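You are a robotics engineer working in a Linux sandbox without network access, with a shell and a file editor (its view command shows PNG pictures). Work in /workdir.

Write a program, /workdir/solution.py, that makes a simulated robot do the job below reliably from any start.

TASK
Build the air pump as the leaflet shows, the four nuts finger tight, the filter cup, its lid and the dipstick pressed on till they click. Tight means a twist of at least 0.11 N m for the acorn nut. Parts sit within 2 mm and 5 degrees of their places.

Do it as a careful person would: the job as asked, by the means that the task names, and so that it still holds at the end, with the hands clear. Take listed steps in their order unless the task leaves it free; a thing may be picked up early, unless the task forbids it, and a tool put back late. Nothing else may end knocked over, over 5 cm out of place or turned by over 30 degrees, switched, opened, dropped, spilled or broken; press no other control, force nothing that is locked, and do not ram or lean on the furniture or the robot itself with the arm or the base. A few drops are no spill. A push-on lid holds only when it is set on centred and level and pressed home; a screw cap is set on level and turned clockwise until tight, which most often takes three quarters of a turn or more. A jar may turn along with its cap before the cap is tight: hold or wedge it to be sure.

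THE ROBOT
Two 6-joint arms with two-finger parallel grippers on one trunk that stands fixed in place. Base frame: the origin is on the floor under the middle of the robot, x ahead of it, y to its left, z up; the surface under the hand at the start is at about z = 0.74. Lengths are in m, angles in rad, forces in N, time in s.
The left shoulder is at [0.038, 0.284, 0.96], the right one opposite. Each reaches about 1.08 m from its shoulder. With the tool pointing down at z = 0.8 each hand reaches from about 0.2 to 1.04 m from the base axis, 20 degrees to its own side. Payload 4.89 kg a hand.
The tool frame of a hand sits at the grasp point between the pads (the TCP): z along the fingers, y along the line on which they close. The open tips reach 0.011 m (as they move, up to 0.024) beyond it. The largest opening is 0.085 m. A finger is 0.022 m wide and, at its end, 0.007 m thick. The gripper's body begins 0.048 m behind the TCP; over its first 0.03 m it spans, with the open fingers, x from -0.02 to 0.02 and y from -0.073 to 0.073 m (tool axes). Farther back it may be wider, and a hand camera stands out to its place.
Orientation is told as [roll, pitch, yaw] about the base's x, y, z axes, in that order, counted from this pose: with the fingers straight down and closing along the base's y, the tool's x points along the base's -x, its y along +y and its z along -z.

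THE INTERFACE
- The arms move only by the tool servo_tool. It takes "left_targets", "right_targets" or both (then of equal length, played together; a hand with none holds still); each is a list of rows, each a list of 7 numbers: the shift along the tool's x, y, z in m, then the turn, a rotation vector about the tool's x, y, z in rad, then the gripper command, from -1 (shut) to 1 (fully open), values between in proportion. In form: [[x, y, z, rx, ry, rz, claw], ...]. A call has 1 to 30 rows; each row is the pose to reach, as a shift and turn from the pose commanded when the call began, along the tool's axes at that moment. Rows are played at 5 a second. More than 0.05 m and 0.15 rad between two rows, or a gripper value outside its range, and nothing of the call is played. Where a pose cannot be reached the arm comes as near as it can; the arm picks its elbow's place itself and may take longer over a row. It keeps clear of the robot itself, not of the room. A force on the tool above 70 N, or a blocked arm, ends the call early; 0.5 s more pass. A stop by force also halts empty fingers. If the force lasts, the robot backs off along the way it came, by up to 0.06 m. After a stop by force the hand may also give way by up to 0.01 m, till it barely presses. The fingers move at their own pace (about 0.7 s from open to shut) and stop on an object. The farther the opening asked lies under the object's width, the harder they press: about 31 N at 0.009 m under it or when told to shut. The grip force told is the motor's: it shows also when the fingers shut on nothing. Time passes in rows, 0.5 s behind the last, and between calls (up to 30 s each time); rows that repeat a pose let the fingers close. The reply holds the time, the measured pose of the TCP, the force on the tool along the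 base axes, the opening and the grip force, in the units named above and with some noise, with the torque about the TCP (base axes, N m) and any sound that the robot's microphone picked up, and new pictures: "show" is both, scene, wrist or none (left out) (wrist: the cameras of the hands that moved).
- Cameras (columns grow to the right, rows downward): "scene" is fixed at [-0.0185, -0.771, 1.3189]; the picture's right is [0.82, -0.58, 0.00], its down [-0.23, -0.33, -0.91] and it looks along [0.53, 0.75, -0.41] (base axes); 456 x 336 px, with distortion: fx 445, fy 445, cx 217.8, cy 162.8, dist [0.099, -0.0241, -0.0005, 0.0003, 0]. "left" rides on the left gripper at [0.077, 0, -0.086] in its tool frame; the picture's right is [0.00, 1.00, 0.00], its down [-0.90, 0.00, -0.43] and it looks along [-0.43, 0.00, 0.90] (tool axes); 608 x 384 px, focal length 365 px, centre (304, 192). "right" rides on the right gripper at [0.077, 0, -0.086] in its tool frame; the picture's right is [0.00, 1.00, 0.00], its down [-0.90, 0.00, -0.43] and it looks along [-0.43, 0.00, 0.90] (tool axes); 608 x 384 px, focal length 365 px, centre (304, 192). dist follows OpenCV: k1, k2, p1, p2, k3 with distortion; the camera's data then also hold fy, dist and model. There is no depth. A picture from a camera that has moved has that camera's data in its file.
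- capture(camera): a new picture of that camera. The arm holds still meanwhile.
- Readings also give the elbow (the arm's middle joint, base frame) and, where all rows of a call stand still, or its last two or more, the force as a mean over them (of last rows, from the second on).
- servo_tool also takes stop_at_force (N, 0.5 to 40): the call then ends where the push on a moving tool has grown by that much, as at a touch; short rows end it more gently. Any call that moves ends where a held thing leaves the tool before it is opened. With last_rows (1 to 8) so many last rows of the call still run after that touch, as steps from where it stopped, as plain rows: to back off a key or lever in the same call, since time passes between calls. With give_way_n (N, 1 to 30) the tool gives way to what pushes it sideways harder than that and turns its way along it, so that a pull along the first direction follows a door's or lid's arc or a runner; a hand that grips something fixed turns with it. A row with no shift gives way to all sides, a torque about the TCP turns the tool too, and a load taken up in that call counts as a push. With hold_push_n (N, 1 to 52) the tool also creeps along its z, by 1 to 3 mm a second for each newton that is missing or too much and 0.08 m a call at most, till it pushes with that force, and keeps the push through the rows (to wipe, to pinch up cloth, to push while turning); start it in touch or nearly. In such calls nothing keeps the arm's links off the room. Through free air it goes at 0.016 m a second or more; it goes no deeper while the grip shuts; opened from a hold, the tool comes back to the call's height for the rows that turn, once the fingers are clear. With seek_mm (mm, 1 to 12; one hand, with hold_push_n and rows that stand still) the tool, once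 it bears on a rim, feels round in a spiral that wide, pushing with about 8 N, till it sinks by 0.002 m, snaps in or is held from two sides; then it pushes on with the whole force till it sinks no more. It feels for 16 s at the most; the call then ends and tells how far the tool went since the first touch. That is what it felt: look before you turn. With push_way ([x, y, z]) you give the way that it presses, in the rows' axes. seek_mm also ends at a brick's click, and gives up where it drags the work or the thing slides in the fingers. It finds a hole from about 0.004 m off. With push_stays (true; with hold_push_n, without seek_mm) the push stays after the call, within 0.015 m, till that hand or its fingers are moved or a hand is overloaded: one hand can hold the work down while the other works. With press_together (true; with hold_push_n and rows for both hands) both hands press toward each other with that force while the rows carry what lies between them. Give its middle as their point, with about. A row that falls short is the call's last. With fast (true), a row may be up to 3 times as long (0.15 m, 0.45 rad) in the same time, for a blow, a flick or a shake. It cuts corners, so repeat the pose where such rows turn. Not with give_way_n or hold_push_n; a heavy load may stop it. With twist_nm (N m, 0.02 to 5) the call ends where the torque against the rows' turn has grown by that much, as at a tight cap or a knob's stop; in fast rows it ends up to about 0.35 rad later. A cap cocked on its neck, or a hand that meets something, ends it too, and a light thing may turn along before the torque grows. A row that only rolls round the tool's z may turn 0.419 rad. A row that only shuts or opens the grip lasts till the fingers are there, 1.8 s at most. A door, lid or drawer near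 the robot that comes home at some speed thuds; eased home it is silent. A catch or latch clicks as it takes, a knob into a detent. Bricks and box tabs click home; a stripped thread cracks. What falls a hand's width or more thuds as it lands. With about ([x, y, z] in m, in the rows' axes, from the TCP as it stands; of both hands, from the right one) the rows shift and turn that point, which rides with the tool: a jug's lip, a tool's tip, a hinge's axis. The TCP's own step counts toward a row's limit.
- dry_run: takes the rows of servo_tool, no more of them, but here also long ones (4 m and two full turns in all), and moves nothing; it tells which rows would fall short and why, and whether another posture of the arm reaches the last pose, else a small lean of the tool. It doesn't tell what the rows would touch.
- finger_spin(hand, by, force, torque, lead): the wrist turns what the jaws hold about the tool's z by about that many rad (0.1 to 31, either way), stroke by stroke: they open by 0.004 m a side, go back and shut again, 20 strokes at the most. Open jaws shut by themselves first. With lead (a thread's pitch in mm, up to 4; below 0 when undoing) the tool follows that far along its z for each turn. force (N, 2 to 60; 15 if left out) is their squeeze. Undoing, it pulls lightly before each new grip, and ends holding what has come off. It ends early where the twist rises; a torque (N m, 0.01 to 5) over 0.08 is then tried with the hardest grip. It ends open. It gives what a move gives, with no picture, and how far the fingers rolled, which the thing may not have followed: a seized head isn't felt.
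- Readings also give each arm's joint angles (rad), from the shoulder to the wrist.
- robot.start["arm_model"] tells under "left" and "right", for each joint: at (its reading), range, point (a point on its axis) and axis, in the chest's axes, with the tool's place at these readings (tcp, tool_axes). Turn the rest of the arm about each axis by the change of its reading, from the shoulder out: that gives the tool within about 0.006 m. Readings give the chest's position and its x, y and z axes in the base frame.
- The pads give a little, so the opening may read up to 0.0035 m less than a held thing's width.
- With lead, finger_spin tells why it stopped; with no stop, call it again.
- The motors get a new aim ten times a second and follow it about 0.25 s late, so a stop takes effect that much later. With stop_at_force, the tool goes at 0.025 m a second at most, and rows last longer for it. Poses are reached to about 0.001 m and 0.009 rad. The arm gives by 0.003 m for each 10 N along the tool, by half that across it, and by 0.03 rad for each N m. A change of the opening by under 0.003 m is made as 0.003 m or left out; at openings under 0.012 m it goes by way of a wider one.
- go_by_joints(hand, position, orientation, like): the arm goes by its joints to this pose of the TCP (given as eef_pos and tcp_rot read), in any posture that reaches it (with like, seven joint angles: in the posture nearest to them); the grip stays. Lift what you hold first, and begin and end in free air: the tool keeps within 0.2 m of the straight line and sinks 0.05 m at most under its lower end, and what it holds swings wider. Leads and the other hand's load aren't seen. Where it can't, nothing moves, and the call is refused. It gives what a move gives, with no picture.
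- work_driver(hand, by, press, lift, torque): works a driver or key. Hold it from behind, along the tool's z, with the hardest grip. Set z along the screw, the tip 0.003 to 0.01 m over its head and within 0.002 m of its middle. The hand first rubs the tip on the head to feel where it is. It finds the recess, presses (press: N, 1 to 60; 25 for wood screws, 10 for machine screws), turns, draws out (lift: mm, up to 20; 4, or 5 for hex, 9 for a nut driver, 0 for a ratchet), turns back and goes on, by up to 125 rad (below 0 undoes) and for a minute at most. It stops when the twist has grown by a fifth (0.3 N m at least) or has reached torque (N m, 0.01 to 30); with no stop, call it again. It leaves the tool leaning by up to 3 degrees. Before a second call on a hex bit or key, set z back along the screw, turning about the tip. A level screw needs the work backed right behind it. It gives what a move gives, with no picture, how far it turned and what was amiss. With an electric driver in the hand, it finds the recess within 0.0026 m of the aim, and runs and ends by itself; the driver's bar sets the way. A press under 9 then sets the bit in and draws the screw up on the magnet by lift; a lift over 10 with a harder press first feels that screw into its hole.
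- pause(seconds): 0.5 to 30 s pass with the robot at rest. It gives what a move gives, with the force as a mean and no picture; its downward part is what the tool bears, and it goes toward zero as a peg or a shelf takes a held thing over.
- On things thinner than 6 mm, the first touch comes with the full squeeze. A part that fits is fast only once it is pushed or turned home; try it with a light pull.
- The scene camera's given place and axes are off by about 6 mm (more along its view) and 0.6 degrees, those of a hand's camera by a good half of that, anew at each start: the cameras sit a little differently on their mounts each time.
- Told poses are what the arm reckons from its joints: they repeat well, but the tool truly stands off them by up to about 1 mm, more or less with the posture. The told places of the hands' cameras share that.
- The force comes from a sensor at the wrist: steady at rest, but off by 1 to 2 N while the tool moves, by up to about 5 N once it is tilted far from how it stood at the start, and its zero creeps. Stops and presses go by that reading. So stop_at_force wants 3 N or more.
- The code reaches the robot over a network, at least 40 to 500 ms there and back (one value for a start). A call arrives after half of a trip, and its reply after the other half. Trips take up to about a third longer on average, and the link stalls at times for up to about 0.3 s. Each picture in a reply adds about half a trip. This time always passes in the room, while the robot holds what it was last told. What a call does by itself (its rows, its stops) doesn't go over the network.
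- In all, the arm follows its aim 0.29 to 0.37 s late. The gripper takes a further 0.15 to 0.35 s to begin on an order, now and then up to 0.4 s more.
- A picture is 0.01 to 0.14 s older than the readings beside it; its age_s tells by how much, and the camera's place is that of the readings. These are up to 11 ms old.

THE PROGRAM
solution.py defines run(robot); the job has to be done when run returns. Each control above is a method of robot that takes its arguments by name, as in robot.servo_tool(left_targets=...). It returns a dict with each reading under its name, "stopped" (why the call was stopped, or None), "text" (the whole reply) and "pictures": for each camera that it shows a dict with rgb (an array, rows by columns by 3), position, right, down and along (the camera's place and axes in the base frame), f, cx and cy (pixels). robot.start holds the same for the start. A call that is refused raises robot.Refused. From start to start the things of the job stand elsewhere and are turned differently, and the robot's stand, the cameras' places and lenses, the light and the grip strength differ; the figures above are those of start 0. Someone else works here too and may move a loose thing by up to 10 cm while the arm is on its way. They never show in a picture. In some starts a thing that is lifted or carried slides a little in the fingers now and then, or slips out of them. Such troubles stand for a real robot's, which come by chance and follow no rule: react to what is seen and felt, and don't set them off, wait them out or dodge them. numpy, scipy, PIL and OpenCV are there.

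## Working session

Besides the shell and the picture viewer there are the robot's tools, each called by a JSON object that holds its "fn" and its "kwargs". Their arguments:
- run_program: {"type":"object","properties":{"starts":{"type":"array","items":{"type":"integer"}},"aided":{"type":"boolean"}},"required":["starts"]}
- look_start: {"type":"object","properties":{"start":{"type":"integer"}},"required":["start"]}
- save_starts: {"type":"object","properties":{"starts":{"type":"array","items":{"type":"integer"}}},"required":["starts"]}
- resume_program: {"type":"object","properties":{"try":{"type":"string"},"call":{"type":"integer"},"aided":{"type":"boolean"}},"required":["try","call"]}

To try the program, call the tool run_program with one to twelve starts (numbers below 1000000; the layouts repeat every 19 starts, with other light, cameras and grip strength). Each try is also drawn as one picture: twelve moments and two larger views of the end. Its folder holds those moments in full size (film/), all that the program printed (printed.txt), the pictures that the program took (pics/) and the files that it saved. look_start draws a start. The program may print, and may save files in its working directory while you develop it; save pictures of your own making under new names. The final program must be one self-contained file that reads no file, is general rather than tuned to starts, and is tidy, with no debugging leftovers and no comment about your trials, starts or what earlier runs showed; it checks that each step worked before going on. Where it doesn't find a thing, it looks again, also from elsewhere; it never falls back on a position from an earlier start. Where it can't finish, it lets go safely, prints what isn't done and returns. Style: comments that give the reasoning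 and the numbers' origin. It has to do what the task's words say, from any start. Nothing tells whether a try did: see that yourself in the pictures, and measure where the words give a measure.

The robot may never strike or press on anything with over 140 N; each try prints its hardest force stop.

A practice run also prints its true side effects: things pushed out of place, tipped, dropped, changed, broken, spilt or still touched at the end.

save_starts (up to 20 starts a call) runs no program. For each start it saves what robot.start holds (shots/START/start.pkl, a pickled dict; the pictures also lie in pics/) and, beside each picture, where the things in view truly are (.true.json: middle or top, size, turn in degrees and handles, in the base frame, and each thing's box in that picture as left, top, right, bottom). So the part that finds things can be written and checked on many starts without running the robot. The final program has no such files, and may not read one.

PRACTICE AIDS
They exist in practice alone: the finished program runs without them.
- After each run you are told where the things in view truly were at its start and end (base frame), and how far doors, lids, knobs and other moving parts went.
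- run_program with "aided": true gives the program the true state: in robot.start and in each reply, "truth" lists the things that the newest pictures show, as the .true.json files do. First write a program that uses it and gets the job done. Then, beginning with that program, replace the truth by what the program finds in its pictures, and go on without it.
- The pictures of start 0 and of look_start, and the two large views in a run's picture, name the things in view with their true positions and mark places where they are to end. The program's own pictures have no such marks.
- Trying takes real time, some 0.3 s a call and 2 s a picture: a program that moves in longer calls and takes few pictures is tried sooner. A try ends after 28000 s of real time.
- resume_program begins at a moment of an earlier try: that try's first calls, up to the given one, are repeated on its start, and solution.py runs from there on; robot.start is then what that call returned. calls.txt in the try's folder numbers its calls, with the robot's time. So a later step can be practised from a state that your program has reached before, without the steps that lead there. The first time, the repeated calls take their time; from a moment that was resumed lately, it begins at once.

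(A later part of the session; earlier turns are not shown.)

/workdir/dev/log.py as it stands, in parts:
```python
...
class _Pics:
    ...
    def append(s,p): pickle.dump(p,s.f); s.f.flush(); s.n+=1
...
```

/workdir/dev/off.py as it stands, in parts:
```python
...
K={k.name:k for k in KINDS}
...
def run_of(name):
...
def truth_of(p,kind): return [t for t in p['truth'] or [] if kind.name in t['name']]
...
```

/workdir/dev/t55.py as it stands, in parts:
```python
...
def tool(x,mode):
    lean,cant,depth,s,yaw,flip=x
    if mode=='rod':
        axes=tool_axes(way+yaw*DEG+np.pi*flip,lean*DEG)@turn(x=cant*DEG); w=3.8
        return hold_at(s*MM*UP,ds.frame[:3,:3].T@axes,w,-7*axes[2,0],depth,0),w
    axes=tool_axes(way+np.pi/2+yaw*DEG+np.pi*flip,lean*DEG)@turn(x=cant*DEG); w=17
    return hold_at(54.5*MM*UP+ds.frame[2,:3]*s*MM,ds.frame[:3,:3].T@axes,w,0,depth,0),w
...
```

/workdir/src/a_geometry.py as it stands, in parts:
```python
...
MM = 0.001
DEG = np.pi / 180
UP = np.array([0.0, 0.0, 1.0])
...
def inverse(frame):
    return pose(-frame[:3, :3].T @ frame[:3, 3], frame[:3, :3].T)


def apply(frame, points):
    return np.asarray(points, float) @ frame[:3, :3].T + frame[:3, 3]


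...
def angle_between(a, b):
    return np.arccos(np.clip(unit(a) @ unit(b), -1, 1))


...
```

View /workdir/v/a.png

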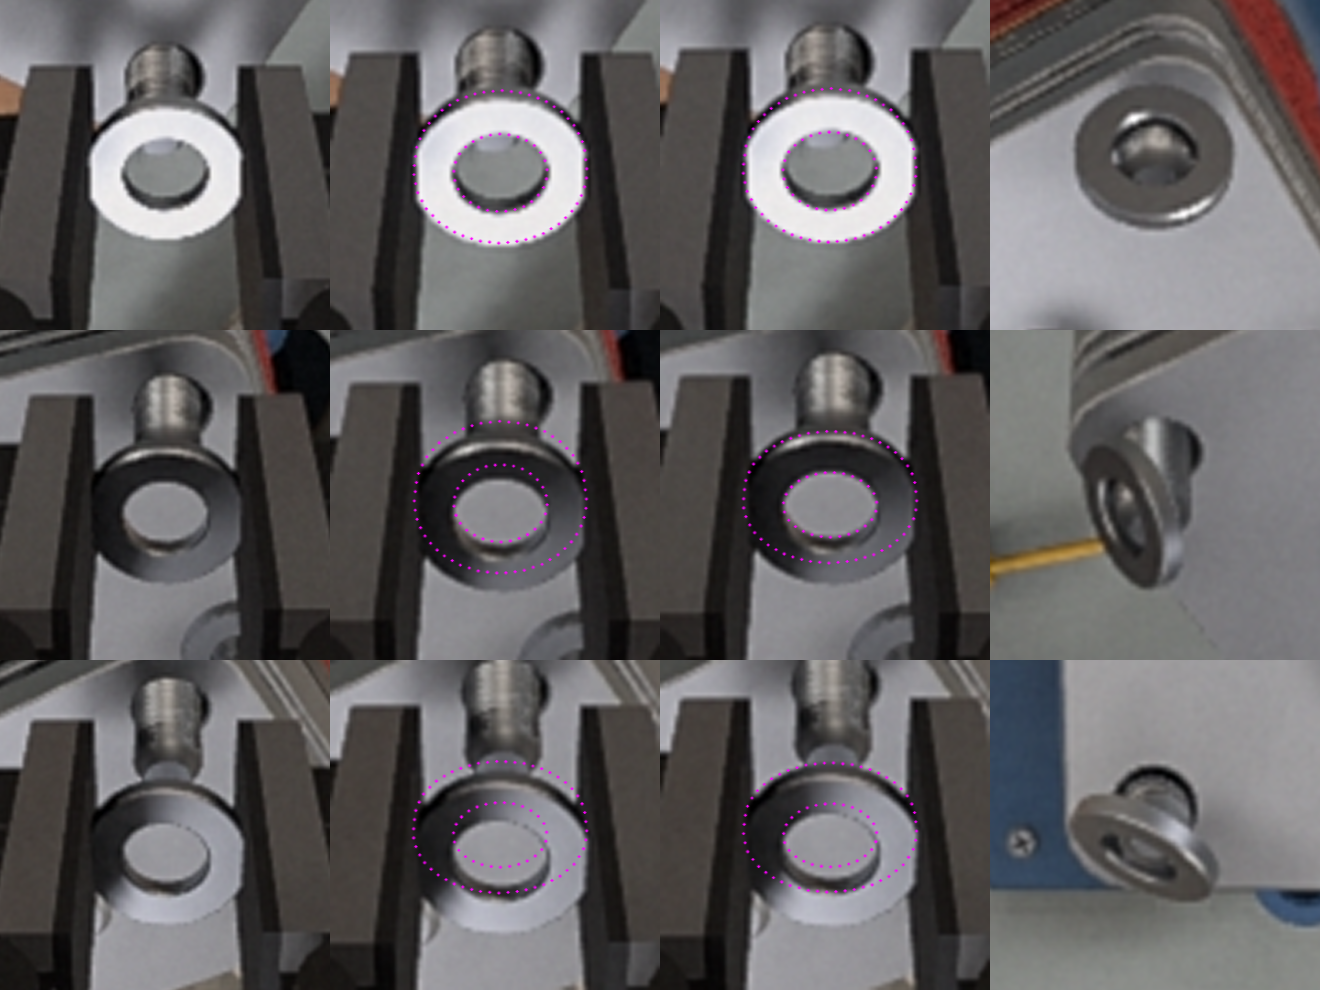

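```bash
cd /workdir/dev && cat > t59.py <<'E'
"""true shifts of held parts in the tool frame, against in_fingers"""
from off import *
def cen(kind,f): return apply(f,(kind.shape.corners.min(0)+kind.shape.corners.max(0))/2)
def cases(r):
    b,P,V=run_of(r); out=[]
    for n,p in enumerate(P):
        if p['tag']=='look_in_hand' and p['held'] and not p['held'][2]:
            kind=K[p['held'][0]]; v=V[n]; f0=v.tool@inverse(p['held'][1]); T=truth_of(p,kind)
            if not T: continue
            t=min(T,key=lambda t:np.linalg.norm(cen(kind,f0)-t['centre'])); d=np.array(t['centre'])-cen(kind,f0)
            if np.linalg.norm(d)<.03: out.append(dict(r=r,n=n,kind=kind.name,f0=f0,d=d,tilt=t['tilt'],first=P[n-1]['tag']=='take',hand=p['hand'],p=p,mount=v.camera,tool=v.tool))
    for h in('left','right'):
        D=[c['d'] for c in out if c['hand']==h and c['kind'] not in('cylinder head',)]
        for c in out:
            if c['hand']==h: c['bias']=np.median(D,0) if len(D)>3 else np.median([c['d'] for c in out],0)
    for c in out: c['p']={k:c['p'][k] for k in('pic','position','gap','mount')}
    return out
if __name__=='__main__':
    R=[p.split('/')[3] for p in sorted(glob.glob('/workdir/runs/02[379]*/pics.pkl'))]
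    A=[c for r in R for c in cases(r)]; print(len(A)); pickle.dump(A,open('/tmp/held.pkl','wb'))
    for c in A:
        d=(c['d']-c['bias'])@c['tool'][:3,:3]/MM; t0=angle_between(c['f0'][:3,2],UP)/DEG
        if c['first'] and (np.linalg.norm(d)>1.7 or abs(c['tilt']-t0)>4): print(c['r'][-3:],c['n'],'%-15s'%c['kind'],'shift',d.round(1),'down',(-c['tool'][2,:3]).round(1),'tilt %.0f->%d'%(t0,c['tilt']))
E
OMP_NUM_THREADS=1 python3 t59.py | head -70
```

```text
522
100 35 intake valve    shift [ 0.2 -0.7 -1.7] down [-0.  0.  1.] tilt 0->0
101 27 copper gasket   shift [-0.5  0.   2.1] down [0.2 0.  1. ] tilt 0->2
104 81 acorn nut       shift [-0.7  0.3  2.2] down [-0.2 -0.   1. ] tilt 0->0
104 84 acorn nut       shift [-0.4 -0.6  2.3] down [-0.2 -0.   1. ] tilt 0->0
104 87 acorn nut       shift [-0.5 -0.7  1.9] down [-0.2 -0.   1. ] tilt 0->0
104 93 acorn nut       shift [-0.4 -1.   1.3] down [-0.2  0.   1. ] tilt 0->0
104 96 acorn nut       shift [-1.3 -0.5  1.8] down [-0.2 -0.   1. ] tilt 0->0
104 99 acorn nut       shift [-0.7 -0.6  1.5] down [-0.2  0.   1. ] tilt 0->0
106 23 finned cylinder shift [0.1 0.5 5.5] down [0. 0. 1.] tilt 0->0
111 50 cylinder head   shift [0.6 0.3 7.2] down [0.2 0.  1. ] tilt 0->1
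111 121 filter lid      shift [0.1 0.  1.8] down [ 0. -0.  1.] tilt 0->0
112 69 acorn nut       shift [0.2 0.3 1.7] down [-0.2  0.   1. ] tilt 90->89
t95 100 acorn nut       shift [-1.4 -0.7  0.9] down [-0.8  0.   0.6] tilt 0->0
t96 39 outlet valve    shift [ 1.3  0.5 -2.5] down [-0.2 -0.   1. ] tilt 0->0
t98 39 outlet valve    shift [ 0.2  0.6 -2.4] down [ 0. -0.  1.] tilt 0->0
t98 79 acorn nut       shift [ 0.  -0.6  2.7] down [0. 0. 1.] tilt 90->90
168 48 cylinder head   shift [ 0.2 -0.1  3.1] down [ 0.2 -0.   1. ] tilt 0->3
168 56 washer          shift [-0.5  0.3 -1.6] down [0. 0. 1.] tilt 0->3
168 60 washer          shift [ 0.  -0.2 -1.9] down [-0. -0.  1.] tilt 0->3
168 70 acorn nut       shift [ 0.9  1.2 -0.9] down [-0.8  0.   0.6] tilt 0->1
168 84 acorn nut       shift [-2.3 -0.5  1.4] down [ 0.7 -0.   0.7] tilt 0->3
168 116 acorn nut       shift [-1.5 -1.   1.1] down [0.6 0.  0.8] tilt 0->1
168 142 acorn nut       shift [ 1.7  0.3 -1.4] down [-0.8  0.   0.6] tilt 0->1
169 45 intake valve    shift [0.  0.5 1.8] down [ 0. -0.  1.] tilt 0->0
169 61 cylinder head   shift [-1.3 -0.1  5.7] down [0. 0. 1.] tilt 0->1
196 50 cylinder head   shift [-1.   0.7  1.6] down [ 0. -0.  1.] tilt 0->0
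196 66 washer          shift [-0.   0.7 -1.7] down [ 0. -0.  1.] tilt 0->3
196 76 washer          shift [ 0.7  0.1 -1.1] down [0.1 0.  1. ] tilt 0->179
196 79 washer          shift [ 0.8 -0.4 -0.8] down [ 0. -0.  1.] tilt 0->179
198 31 valve plate     shift [-0.1  0.   2.1] down [-0.  0.  1.] tilt 0->0
198 75 acorn nut       shift [ 0.8 -0.6  2.7] down [-0.8 -0.   0.6] tilt 0->4
201 75 washer          shift [-0.3 -0.1 -2. ] down [-0. -0.  1.] tilt 0->1
204 130 dipstick        shift [ 1.3 -0.4  1.2] down [0.7 0.  0.7] tilt 0->0
207 113 acorn nut       shift [0.7 0.  2.2] down [ 0.6 -0.   0.8] tilt 0->4
208 72 acorn nut       shift [0.7 0.6 2.5] down [-0.8  0.   0.6] tilt 0->10
```

```bash
cd /workdir && wc -l src/*.py && ls dev && ls -d tries/* runs/* 2>/dev/null | tail -15
```

```text
   171 src/a_geometry.py
   337 src/b_arm.py
   392 src/c_vision.py
   169 src/d_parts.py
   285 src/e_bench.py
   266 src/f_grasps.py
   556 src/g_job.py
  2176 total
_state.py
b_old.txt
ba.py
build.py
cal.pkl
collect0.py
ds.py
e1.py
e2.py
e3.py
e4.py
e5.py
e6.py
ed.py
env.py
exp1.py
exp2.py
exp3.py
fallen.py
fp.pkl
geo.py
lg.sh
lib0.py
log.py
mkresume.py
mont.py
o1.txt
o2.txt
off.py
parts.pkl
plan.py
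pumpfit.py
pumppar.pkl
reach.py
resume.py
stop.py
t1.py
t10.py
t11.py
t12.py
t13.py
t14.py
t15.py
t16.py
t17.py
t18.py
t19.py
t2.py
t20.py
t21.py
t22.py
t23.py
t24.py
t25.py
t26.py
t27.py
t28.py
t29.py
t3.py
t30.py
t31.py
t32.py
t33.py
t34.py
t35.py
t36.py
t37.py
t38.py
t39.py
t4.py
t40.py
t41.py
t42.py
t43.py
t44.py
t45.py
t46.py
t47.py
t48.py
t49.py
t5.py
t50.py
t51.py
t52.py
t53.py
t54.py
t55.py
t56.py
t57.py
t58.py
t59.py
t6.py
t7.py
t8.py
t9.py
runs/027_start165
runs/027_start168
runs/027_start169
runs/028_start170
runs/028_start171
runs/029_start193
runs/029_start194
runs/029_start196
runs/029_start198
runs/029_start199
runs/029_start201
runs/029_start202
runs/029_start204
runs/029_start207
runs/029_start208
```

```bash
cd /workdir && cat src/a_geometry.py src/b_arm.py
```

```text
"""Builds the air pump of the leaflet with two arms and their hand cameras.

The program measures the pump and its own camera mounts, surveys the bench, and then takes the
leaflet's steps in order. Each part is found, looked at closely, gripped, looked at again in the
fingers, set in by feel and checked in a last picture. Lengths are in m, angles in rad, forces in N.
Sizes of parts, bench fittings and gripper were measured in calibrated hand-camera pictures.
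"""
import dataclasses
import functools
import itertools
import math

import cv2
import numpy as np
from scipy.spatial import ConvexHull
from scipy.spatial.transform import Rotation

MM = 0.001
DEG = np.pi / 180
UP = np.array([0.0, 0.0, 1.0])
DOWNWARD = np.diag([-1.0, 1.0, -1.0])      # the tool's axes at roll = pitch = yaw = 0


class Failed(Exception):
    """A step cannot be done; the message tells why."""


class Mishap(Exception):
    """A move met something or the part left the fingers; the step may be tried again."""


# ---------------------------------------------------------------------------------------------
# Geometry. A pose is a 4 x 4 matrix.
# ---------------------------------------------------------------------------------------------
def pose(position=(0, 0, 0), axes=None):
    result = np.eye(4)
    result[:3, 3] = position
    if axes is not None:
        result[:3, :3] = axes
    return result


def turn(x=0.0, y=0.0, z=0.0):
    """The rotation matrix of a rotation vector."""
    return cv2.Rodrigues(np.array([x, y, z], float))[0]


UPRIGHT, ON_SIDE, UPSIDE_DOWN = np.eye(3), turn(x=-np.pi / 2), turn(x=np.pi)


def rotation_vector(axes):
    return Rotation.from_matrix(axes).as_rotvec()


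def inverse(frame):
    return pose(-frame[:3, :3].T @ frame[:3, 3], frame[:3, :3].T)


def apply(frame, points):
    return np.asarray(points, float) @ frame[:3, :3].T + frame[:3, 3]


def shifted(frame, shift):
    return pose(frame[:3, 3] + shift, frame[:3, :3])


def backed(frame, distance):
    """A tool pose drawn back along its fingers."""
    return shifted(frame, -distance * frame[:3, 2])


def unit(vector):
    return vector / (np.linalg.norm(vector, axis=-1, keepdims=True) + 1e-12)


def heading(angle):
    return np.array([math.cos(angle), math.sin(angle), 0.0])


def bearing(vector):
    return math.atan2(vector[1], vector[0])


def wrap(angle, period=2 * np.pi):
    return (angle + period / 2) % period - period / 2


def angle_between(a, b):
    return np.arccos(np.clip(unit(a) @ unit(b), -1, 1))


def tool_axes(side, lean=0.0):
    """Fingers down, the camera toward the bearing `side`, the hand leaning that way by `lean`."""
    return turn(z=side + np.pi) @ turn(y=-lean) @ DOWNWARD


class Solids:
    """Boxes with rounded upright edges (a full rounding makes a cylinder) to keep clear of.

    With `slack` they count as that much smaller all round.
    """

    def __init__(self, items, slack=0.0):
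        self.slack = slack
        self.into = np.array([inverse(frame) for frame, _, _ in items])
        self.middle = np.array([frame[:3, 3] for frame, _, _ in items])
        self.half = np.array([half for _, half, _ in items], float)
        self.rounding = np.array([rounding for _, _, rounding in items], float)

    def distances(self, points, which=slice(None)):
        """Signed distances, solids by points."""
        into, half, rounding = self.into[which], self.half[which], self.rounding[which, None]
        local = np.abs(points @ into[:, :3, :3].transpose(0, 2, 1) + into[:, None, :3, 3])
        x, y, z = (local - half[:, None]).transpose(2, 0, 1)
        x, y = x + rounding, y + rounding
        side = np.hypot(np.maximum(x, 0), np.maximum(y, 0)) + np.minimum(np.maximum(x, y), 0) - rounding
        return np.hypot(np.maximum(side, 0), np.maximum(z, 0)) + np.minimum(np.maximum(side, z), 0) + self.slack

    def clearance(self, balls):
        """The least gap to a set of balls (x, y, z, radius), or to each of a stack of sets; 3 cm at most."""
        flat = balls.reshape(-1, 4)
        low, high = flat[:, :3].min(0), flat[:, :3].max(0)
        extent = math.dist(low, high) / 2 + flat[:, 3].max()
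        near = np.flatnonzero(self.distances((low + high)[None] / 2)[:, 0] < extent + 0.03)
        gaps = (self.distances(flat[:, :3], near) - flat[:, 3]).min(0, initial=0.03)
        return gaps.reshape(balls.shape[:-1]).min(-1)

    def tops(self, spot, reach):
        """The heights of the level tops that come within `reach` of a spot, seen from above."""
        heights = self.middle[:, 2] + self.half[:, 2]
        near = np.diag(self.distances(np.c_[np.tile(spot[:2], (len(heights), 1)), heights])) < reach
        return heights[near & (self.into[:, 2, 2] > 0.999)]

    def hide(self, eye, points):
        """Which of the points lie behind a solid; the last 6 mm before a point are not tested."""
        points = np.atleast_2d(points)
        ends = points + 6 * MM * unit(eye - points)
        samples = ends[:, None] + (eye - ends)[:, None] * np.linspace(0, 1, 40)[:, None] ** 1.5
        return (self.distances(samples.reshape(-1, 3)).min(0).reshape(len(points), -1) < 0).any(1)


def block(frame, x, y, z, rounding=0.0):
    """A solid given by its ranges in mm along the axes of `frame`."""
    low, high = np.array([x, y, z], float).T * MM
    return frame @ pose((low + high) / 2), (high - low) / 2, rounding * MM


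def post(frame, x, y, radius, z):
    return block(frame, (x - radius, x + radius), (y - radius, y + radius), z, radius)


def box_balls(x, y, z, spacing, radius):
    """Balls over the surface of a box that is given by its ranges; everything in mm."""
    ticks = [np.linspace(low, high, int(np.ceil((high - low) / spacing)) + 1) for low, high in (x, y, z)]
    grid = np.stack(np.meshgrid(*ticks, indexing="ij"), -1)
    shell = np.ones(grid.shape[:3], bool)
    shell[1:-1, 1:-1, 1:-1] = False
    return np.c_[grid[shell], np.full(shell.sum(), radius)] * MM


def rod_balls(start, end, radius, count):
    start, end = np.append(start, radius), np.append(end, radius)
    return start + (end - start) * (np.arange(count) / (count - 1))[:, None]


def moved_balls(frames, balls):
    """Balls carried to a pose, or to each of a stack of poses."""
    moved = np.empty(frames.shape[:-2] + balls.shape)
    moved[..., :3] = balls[:, :3] @ frames[..., :3, :3].swapaxes(-1, -2) + frames[..., None, :3, 3]
    moved[..., 3] = balls[:, 3]
    return moved
# ---------------------------------------------------------------------------------------------
# The arms
# ---------------------------------------------------------------------------------------------
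OPEN = 0.085
# Link lengths of robot.start["arm_model"]: upper arm, forearm, the wrist's side offset, the link
# between the wrist joints, and from the last of them to the TCP.
UPPER_ARM, FOREARM, WRIST_OFFSET, WRIST_LINK, TOOL_LENGTH = 0.425, 0.392, 0.134, 0.1, 0.242
GIVE = 0.0003       # m a newton by which the arm yields along the tool; half of that across it
# The joint ranges, less a margin that also keeps the elbow and the wrist from lying straight.
# Where they are narrower still, dry_run tells that the arm would meet itself or the trunk beyond them.
JOINT_RANGES = [(-2.0, 1.02), (-0.6, 1.9), (0.2, 2.76), (-1.1, 3.95), (0.3, 2.52), (-3.02, 3.02)]
# The hand camera's nominal place in the tool frame; its columns are right, down and along.
CAMERA_MOUNT = pose((0.0768, 0, -0.0866), turn(y=-25.45 * DEG) @ turn(z=90 * DEG))


def tip_reach(gap):
    """How far the finger tips stand beyond the TCP: each swings on a link 57.5 mm long."""
    return np.sqrt(0.0575 ** 2 - (gap / 2 - 0.0057) ** 2) - 0.033


@functools.lru_cache(maxsize=64)
def gripper_balls(gap):
    """The hand in the tool frame, in groups. The radii are the safety margins."""
    g, tip = gap / MM / 2, tip_reach(gap) / MM
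    finger = np.vstack([box_balls((-11, 11), (g, g + 7.5), (tip - 38, tip), 7.6, 0.3),
                        box_balls((-8, 8), (g + 14, g + 14), (tip - 38, tip - 7), 8, 1)])
    links = np.vstack([box_balls((-19, 19), (g, g + 22), (tip - 42, tip - 42), 13, 3),
                       box_balls((-19, 19), (g + 33, g + 33), (tip - 52, tip - 52), 10, 4),
                       box_balls((-19, 19), (47 + 0.6 * g,) * 2, (-60, -60), 10, 5),
                       box_balls((-19, 19), (60 + 0.25 * g,) * 2, (-95, -75), 10, 5)])
    mirror = np.array([1, -1, 1, 1])
    body = np.vstack([box_balls((-20, 20), (-40, 40), (-85, -63), 14, 6),
                      box_balls((-54, -35), (-18, 18), (-119, -84), 12, 7),     # the box opposite the camera
                      box_balls((66, 98), (-22, 22), (-114, -84), 12, 7),       # the camera
                      rod_balls((0.04, 0, -0.125), (0.07, 0, -0.11), 0.02, 3),  # its bracket
                      rod_balls((0, 0, -0.12), (0, 0, -0.26), 0.047, 7)])
    return [np.vstack([finger, finger * mirror]), np.vstack([links, links * mirror]), body]


class Arm:
    """One arm: its kinematics, its commanded pose and its moves."""

    def __init__(self, robot, name):
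        self.robot, self.name = robot, name
        self.side = 1 if name == "left" else -1
        # The left arm is the right one's mirror image, so one set of formulas serves both.
        self.mirror = np.diag([1.0, -self.side, 1.0, 1.0])
        shoulder = np.add(robot.start["chest position"], robot.start["arm_model"][name]["point"][0])
        self.shoulder = apply(self.mirror, shoulder)
        self.reply = robot.start
        self.offset = np.zeros(3)      # added to its readings, so that both arms agree on the pump's place
        self.mount = CAMERA_MOUNT
        self.aim = self.measured
        self.opening = self.gap
        self.sureness = 0              # free moves since the commanded pose was last unknown
        self.load = None               # balls round the held part, in the tool frame
        self.unloaded = np.zeros(3)
        self.bound_for = self.aim      # the goal of its last travel
        self.shunned = []              # goals that led to a mishap
        self.clicks = 0                # how many were heard in its moves

    def reading(self, what):
        return self.reply[f"{self.name}_{what}"]

    @property
    def measured(self):
        axes = Rotation.from_euler("xyz", self.reading("tcp_rot")).as_matrix() @ DOWNWARD
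        return pose(self.offset + self.reading("eef_pos"), axes)

    @property
    def gap(self):
        return self.reading("finger_gap")

    @property
    def hand(self):
        """Groups of balls round the hand and what it holds."""
        return gripper_balls(self.opening) + ([] if self.load is None else [self.load])

    def joints(self, tool, margin=0.0):
        """The six joint angles for a tool pose, elbow up, or None where it is out of reach."""
        tool = self.mirror @ tool @ self.mirror
        wrist = tool[:3, 3] - TOOL_LENGTH * tool[:3, 2] - self.shoulder
        radius = math.hypot(wrist[0], wrist[1])
        if radius < WRIST_OFFSET + 0.08:
            return None
        pan = bearing(wrist) - math.asin(WRIST_OFFSET / radius)
        out, across = (np.array([heading(pan), heading(pan + np.pi / 2)]) @ tool[:3, :3]).tolist()
        pitch = math.atan2(-out[2], -tool[2, 2])
        link = [math.cos(pitch) * out[axis] - math.sin(pitch) * tool[2, axis] for axis in (0, 1)]
        far = math.sqrt(radius ** 2 - WRIST_OFFSET ** 2) - WRIST_LINK * math.cos(pitch)
        high = wrist[2] + WRIST_LINK * math.sin(pitch)
        bend = (far ** 2 + high ** 2 - UPPER_ARM ** 2 - FOREARM ** 2) / (2 * UPPER_ARM * FOREARM)
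        if abs(bend) >= 1:
            return None
        elbow = math.acos(bend)
        lift = math.atan2(far, high) - math.atan2(FOREARM * math.sin(elbow), UPPER_ARM + FOREARM * bend)
        angles = (pan, lift, elbow, lift + elbow - pitch, math.acos(max(-1, min(1, across[2]))),
                  math.atan2(link[1], -link[0]))
        inside = all(low + margin < angle < high - margin for angle, (low, high) in zip(angles, JOINT_RANGES))
        return np.array(angles) if inside else None

    def forward(self, angles):
        """The tool pose at these joint angles, and balls round the forearm and the wrist."""
        pan, lift, elbow, tilt, swing, roll = angles
        out, across = heading(pan), heading(pan + np.pi / 2)

        def limb(angle):
            return math.sin(angle) * out + math.cos(angle) * UP

        pitch = lift + elbow - tilt
        link = limb(pitch + np.pi / 2)
        z = math.cos(swing) * across - math.sin(swing) * limb(pitch)
        third = -math.cos(swing) * limb(pitch) - math.sin(swing) * across
        x, y = -math.cos(roll) * link - math.sin(roll) * third, math.sin(roll) * link - math.cos(roll) * third
        bend = self.shoulder + UPPER_ARM * limb(lift)
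        end = bend + FOREARM * limb(lift + elbow)
        first = end + WRIST_OFFSET * across
        second = first + WRIST_LINK * link
        tool = pose(second + TOOL_LENGTH * z, np.array([x, y, z]).T)
        balls = np.vstack([rod_balls(bend, end, 0.06, 8), rod_balls(end - 0.02 * across, first, 0.06, 5),
                           rod_balls(first - 0.02 * link, second, 0.055, 4)])
        return self.mirror @ tool @ self.mirror, moved_balls(self.mirror, balls)

    def clearance(self, tool, hand, solids):
        """The least gap of the hand (groups of balls) and the arm to the solids; -1 if out of reach."""
        angles = self.joints(tool)
        if angles is None:
            return -1.0
        links = self.forward(angles)[1]
        # The hand must not fold back onto its own forearm either.
        body = apply(tool, [(0, 0, 0), (0, 0, -0.08), (0.08, 0, -0.1)])
        least = 1.0 if np.linalg.norm(body[:, None] - links[:10, :3], axis=2).min() > 0.12 else -1.0
        for balls in [moved_balls(tool, group) for group in hand] + [links]:
            least = min(least, solids.clearance(balls))
            if least < -0.01:
                break
        return least

    def strain(self, tool, start=None):
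        """How awkward a pose is: 0 with a level wrist and a well bent elbow.

        It is more where things went wrong before, and after a long roll from the joint angles `start`.
        """
        angles = self.joints(tool, 0.08)     # the margin leaves room for small moves from there
        if angles is None:
            return np.inf
        pan, lift, elbow, tilt, swing, roll = angles.tolist()
        tried = sum(math.dist(tool[:3, 3], other[:3, 3]) < 0.08 and np.linalg.norm(tool - other) < 0.6
                    for other in self.shunned)
        if tried > 2:
            return np.inf
        return ((lift + elbow - tilt) ** 2 + 0.5 * (swing - np.pi / 2) ** 2 + 0.03 * roll ** 2
                + 2 * max(0.0, 0.8 - elbow, pan - 0.7) + max(0.0, elbow - 2.4) + 4 * tried
                + (0 if start is None else 0.25 * abs(roll - start[5])))

    def escape(self, end, height, hand, solids):
        """The corners of a free way up to a height: upright, along the fingers, with a step aside or slanting off."""
        def free(a, b):
            return all(self.clearance(tool, hand, solids) > least for tool in line(a, b, 0.018)[1:])

        rise = height - end[2, 3]
        if rise < MM:
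            return [end]
        least = min(0.003, self.clearance(end, hand, solids) - 0.002)
        ways = [UP, -end[:3, 2] / max(0.4, -end[2, 2])]
        sides = [heading(side) for side in np.arange(8) * np.pi / 4]
        for first in [min(rise, 0.03) * way for way in ways] + [0.005 * UP + 0.035 * side for side in sides]:
            bend = shifted(end, first)
            for second in ways + [UP + 0.4 * side for side in sides] if free(end, bend) else ():
                top = shifted(bend, max(0, rise - first[2]) * second)
                if self.clearance(top, hand, solids) > 0.01 and free(bend, top):
                    return [end, bend, top]
        return None

    def path(self, start, goal, solids):
        """Legs of free poses from the start to the goal: direct if that is clear, else up, across and down."""
        def room(tool):
            return self.clearance(tool, hand, solids)

        def across(a, b):
            """A way by the joints. It keeps 12 mm off, but near its ends it may be as tight as they are."""
            first, last = self.joints(a), self.joints(b)
            count = int(max(np.abs(last - first) / (0.03, 0.04, 0.05, 0.08, 0.08, 0.12))) + 2
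            poses = [self.forward(angles)[0] for angles in np.linspace(first, last, count)]
            ends = [(end[:3, 3], room(end) - 0.002) for end in (a, b)]
            free = all(room(tool) > min(0.012, *(gap + 0.1 * math.dist(tool[:3, 3], end) for end, gap in ends))
                       for tool in poses[count // 2:] + poses[:count // 2])
            return poses if free else None

        if self.joints(start) is None or self.joints(goal) is None:
            return None
        hand, (low, high) = self.hand, sorted((start[2, 3], goal[2, 3]))
        heights = [low + rise for rise in (0, 0.04, 0.08, 0.13) if low + rise < high - 0.01]
        heights += [high + rise for rise in (0, 0.015, 0.03, 0.05, 0.08, 0.13, 0.18, 0.24, 0.3, 0.36) if high + rise < low + 0.4]
        for height in heights or [high]:
            up = self.escape(start, height, hand, solids)
            down = up and self.escape(goal, height, hand, solids)
            over = down and across(up[-1], down[-1])
            if over:
                return [up, over, down[::-1]]
        return None

    def travel(self, goal, solids):
        """Goes to a pose through free air."""
        self.bound_for = goal
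        legs = self.path(self.aim, goal, solids)
        if legs is None:
            # Between two awkward postures the way leads by an easy one, high over the bench.
            easy = pose((0.55, 0.25 * self.side, 1.1), DOWNWARD)
            halves = self.path(self.aim, easy, solids), self.path(easy, goal, solids)
            if None in halves:
                self.shunned += [goal] * 2
                raise Mishap(f"the {self.name} hand has no free way")
            legs = halves[0] + halves[1]
        self.move(*rows_of(legs))

    def play(self, poses, **options):
        """Plays up to 30 poses as one call and keeps track of the commanded pose."""
        back = inverse(self.aim)
        claw = float(np.clip(2 * self.opening / OPEN - 1, -1, 1))
        rows = [[*map(float, (back @ tool)[:3, 3]), *map(float, rotation_vector((back @ tool)[:3, :3])), claw]
                for tool in poses]
        self.note(self.robot.servo_tool(**{self.name + "_targets": rows}, **options))
        if not self.reply["stopped"]:
            self.aim = poses[-1]
            return False
        # After a stop the commanded pose lies on the rows' line, as far along as the tool got.
        passed = [tool for a, b in zip([self.aim] + poses, poses) for tool in line(a, b, 0.2 * MM, 0.002)]
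        here = self.measured
        self.aim = min(passed, key=lambda tool: np.linalg.norm(tool[:3, 3] - here[:3, 3])
                       + 0.01 * np.linalg.norm(tool[:3, :3] - here[:3, :3]))
        return True

    def note(self, reply):
        self.reply = reply
        self.clicks += any(sound in str(reply.get("heard")) for sound in ("snap", "click"))

    def move(self, *poses, step=0.04):
        """Straight moves that are to meet nothing."""
        rows = [tool for a, b in zip((self.aim,) + poses, poses) for tool in line(a, b, step)[1:]]
        # Twenty rows turn by less than half a turn, past which a rotation vector would flip.
        for first in range(0, len(rows), 20):
            if self.play(rows[first:first + 20]):
                self.sureness = 0
                raise Mishap(f"the {self.name} hand was stopped: {self.reply['stopped']}")
        arrived = len(line(self.aim, self.measured, 0.01, 0.06)) == 2
        self.anchor()
        if not arrived:
            raise Mishap(f"the {self.name} hand fell short")

    def anchor(self):
        """Ties the commanded pose to the readings; for free air only, where the arm is not bent.

        The arm comes to rest on a grid of about 1 mm and 9 mrad, so one reading is a poor guess of
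        the commanded pose. The readings are averaged, the more the longer nothing has upset it.
        """
        error = inverse(self.aim) @ self.measured
        if np.linalg.norm(error[:3, 3]) > 2.5 * MM or np.linalg.norm(rotation_vector(error[:3, :3])) > 0.02:
            self.sureness = 0
        self.sureness += 1
        self.aim = self.aim @ pose(error[:3, 3] * max(0.25, 1 / self.sureness),
                                   turn(*rotation_vector(error[:3, :3]) * max(0.1, 1 / self.sureness)))

    def settle(self, goal, within=0.5 * MM):
        """Goes to a pose close by, and tries up to three times for the nearest point of the grid."""
        self.move(goal)
        for _ in range(3):
            error = goal[:3, 3] - self.measured[:3, 3]
            if np.hypot(*error[:2]) < within and abs(error[2]) < 2 * within:
                break
            self.play([shifted(self.aim, 0.8 * error)])

    def feel(self, shift, force, step=4 * MM):
        """Moves in a straight line till the push has grown by `force`; tells whether it did."""
        rows = line(self.aim, shifted(self.aim, shift), step)[1:]
        return any(self.play(rows[first:first + 30], stop_at_force=force) for first in range(0, len(rows), 30))

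    def grip(self, opening):
        self.opening = float(np.clip(opening, 0, OPEN))
        self.play([self.aim])

    def force(self):
        """The force on the tool at rest."""
        self.play([self.aim] * 2)
        return np.array(self.reading("mean force"))

    def tare(self):
        """Notes what the sensor reads in free air, as that changes with the load and the hand's tilt."""
        self.unloaded = self.force()

    def ease(self, least=2.5):
        """Takes back a push of at least so many newtons, so that the hand does not spring when it lets go."""
        for _ in range(4):
            push = self.force() - self.unloaded
            if np.linalg.norm(push) < least:
                break
            along = self.aim[:3, 2]
            self.play([shifted(self.aim, 0.5 * GIVE * (push + (push @ along) * along))])
        # The arm is no longer bent, so it stands where it is told to.
        self.aim, self.sureness = pose(self.measured[:3, 3], self.aim[:3, :3]), 0

    def press(self, force, **options):
        """Pushes straight down with a force; the push stays till it is eased."""
        aim = self.aim
        self.play([aim] * 6, hold_push_n=force, push_way=[float(part) for part in -aim[2, :3]], **options)
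        self.aim = aim

    def picture(self):
        """A view from the hand's camera, once the arm has come to rest."""
        self.play([self.aim] * 2, show="wrist")
        return HandView(self.reply["pictures"][self.name], self.measured[:3, 3], self.gap, self.mount)

    def rebase(self, shift):
        self.offset = self.offset + shift
        self.aim = shifted(self.aim, shift)


def line(a, b, step, swing=0.14):
    """Poses from a to b, both included, no more than `step` and `swing` apart."""
    shift, rotation = b[:3, 3] - a[:3, 3], rotation_vector(a[:3, :3].T @ b[:3, :3])
    count = max(1, int(np.ceil(max(np.linalg.norm(shift) / step, np.linalg.norm(rotation) / swing))))
    return [pose(a[:3, 3] + share * shift, a[:3, :3] @ turn(*share * rotation))
            for share in np.linspace(0, 1, count + 1)]


def rows_of(legs):
    """The poses to play for a path, as few as the rows' limits allow."""
    corners = []
    for leg in legs:
        corners.append(leg[0])      # the lagging arm would cut the corner, so it is given a row's time here
        for before, tool in zip(leg, leg[1:]):
            if len(line(corners[-1], tool, 0.04)) > 2 and before is not corners[-1]:
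                corners.append(before)
        corners += leg[1:][-1:]
    return [tool for a, b in zip(corners, corners[1:]) for tool in line(a, b, 0.04)[1:]]
```

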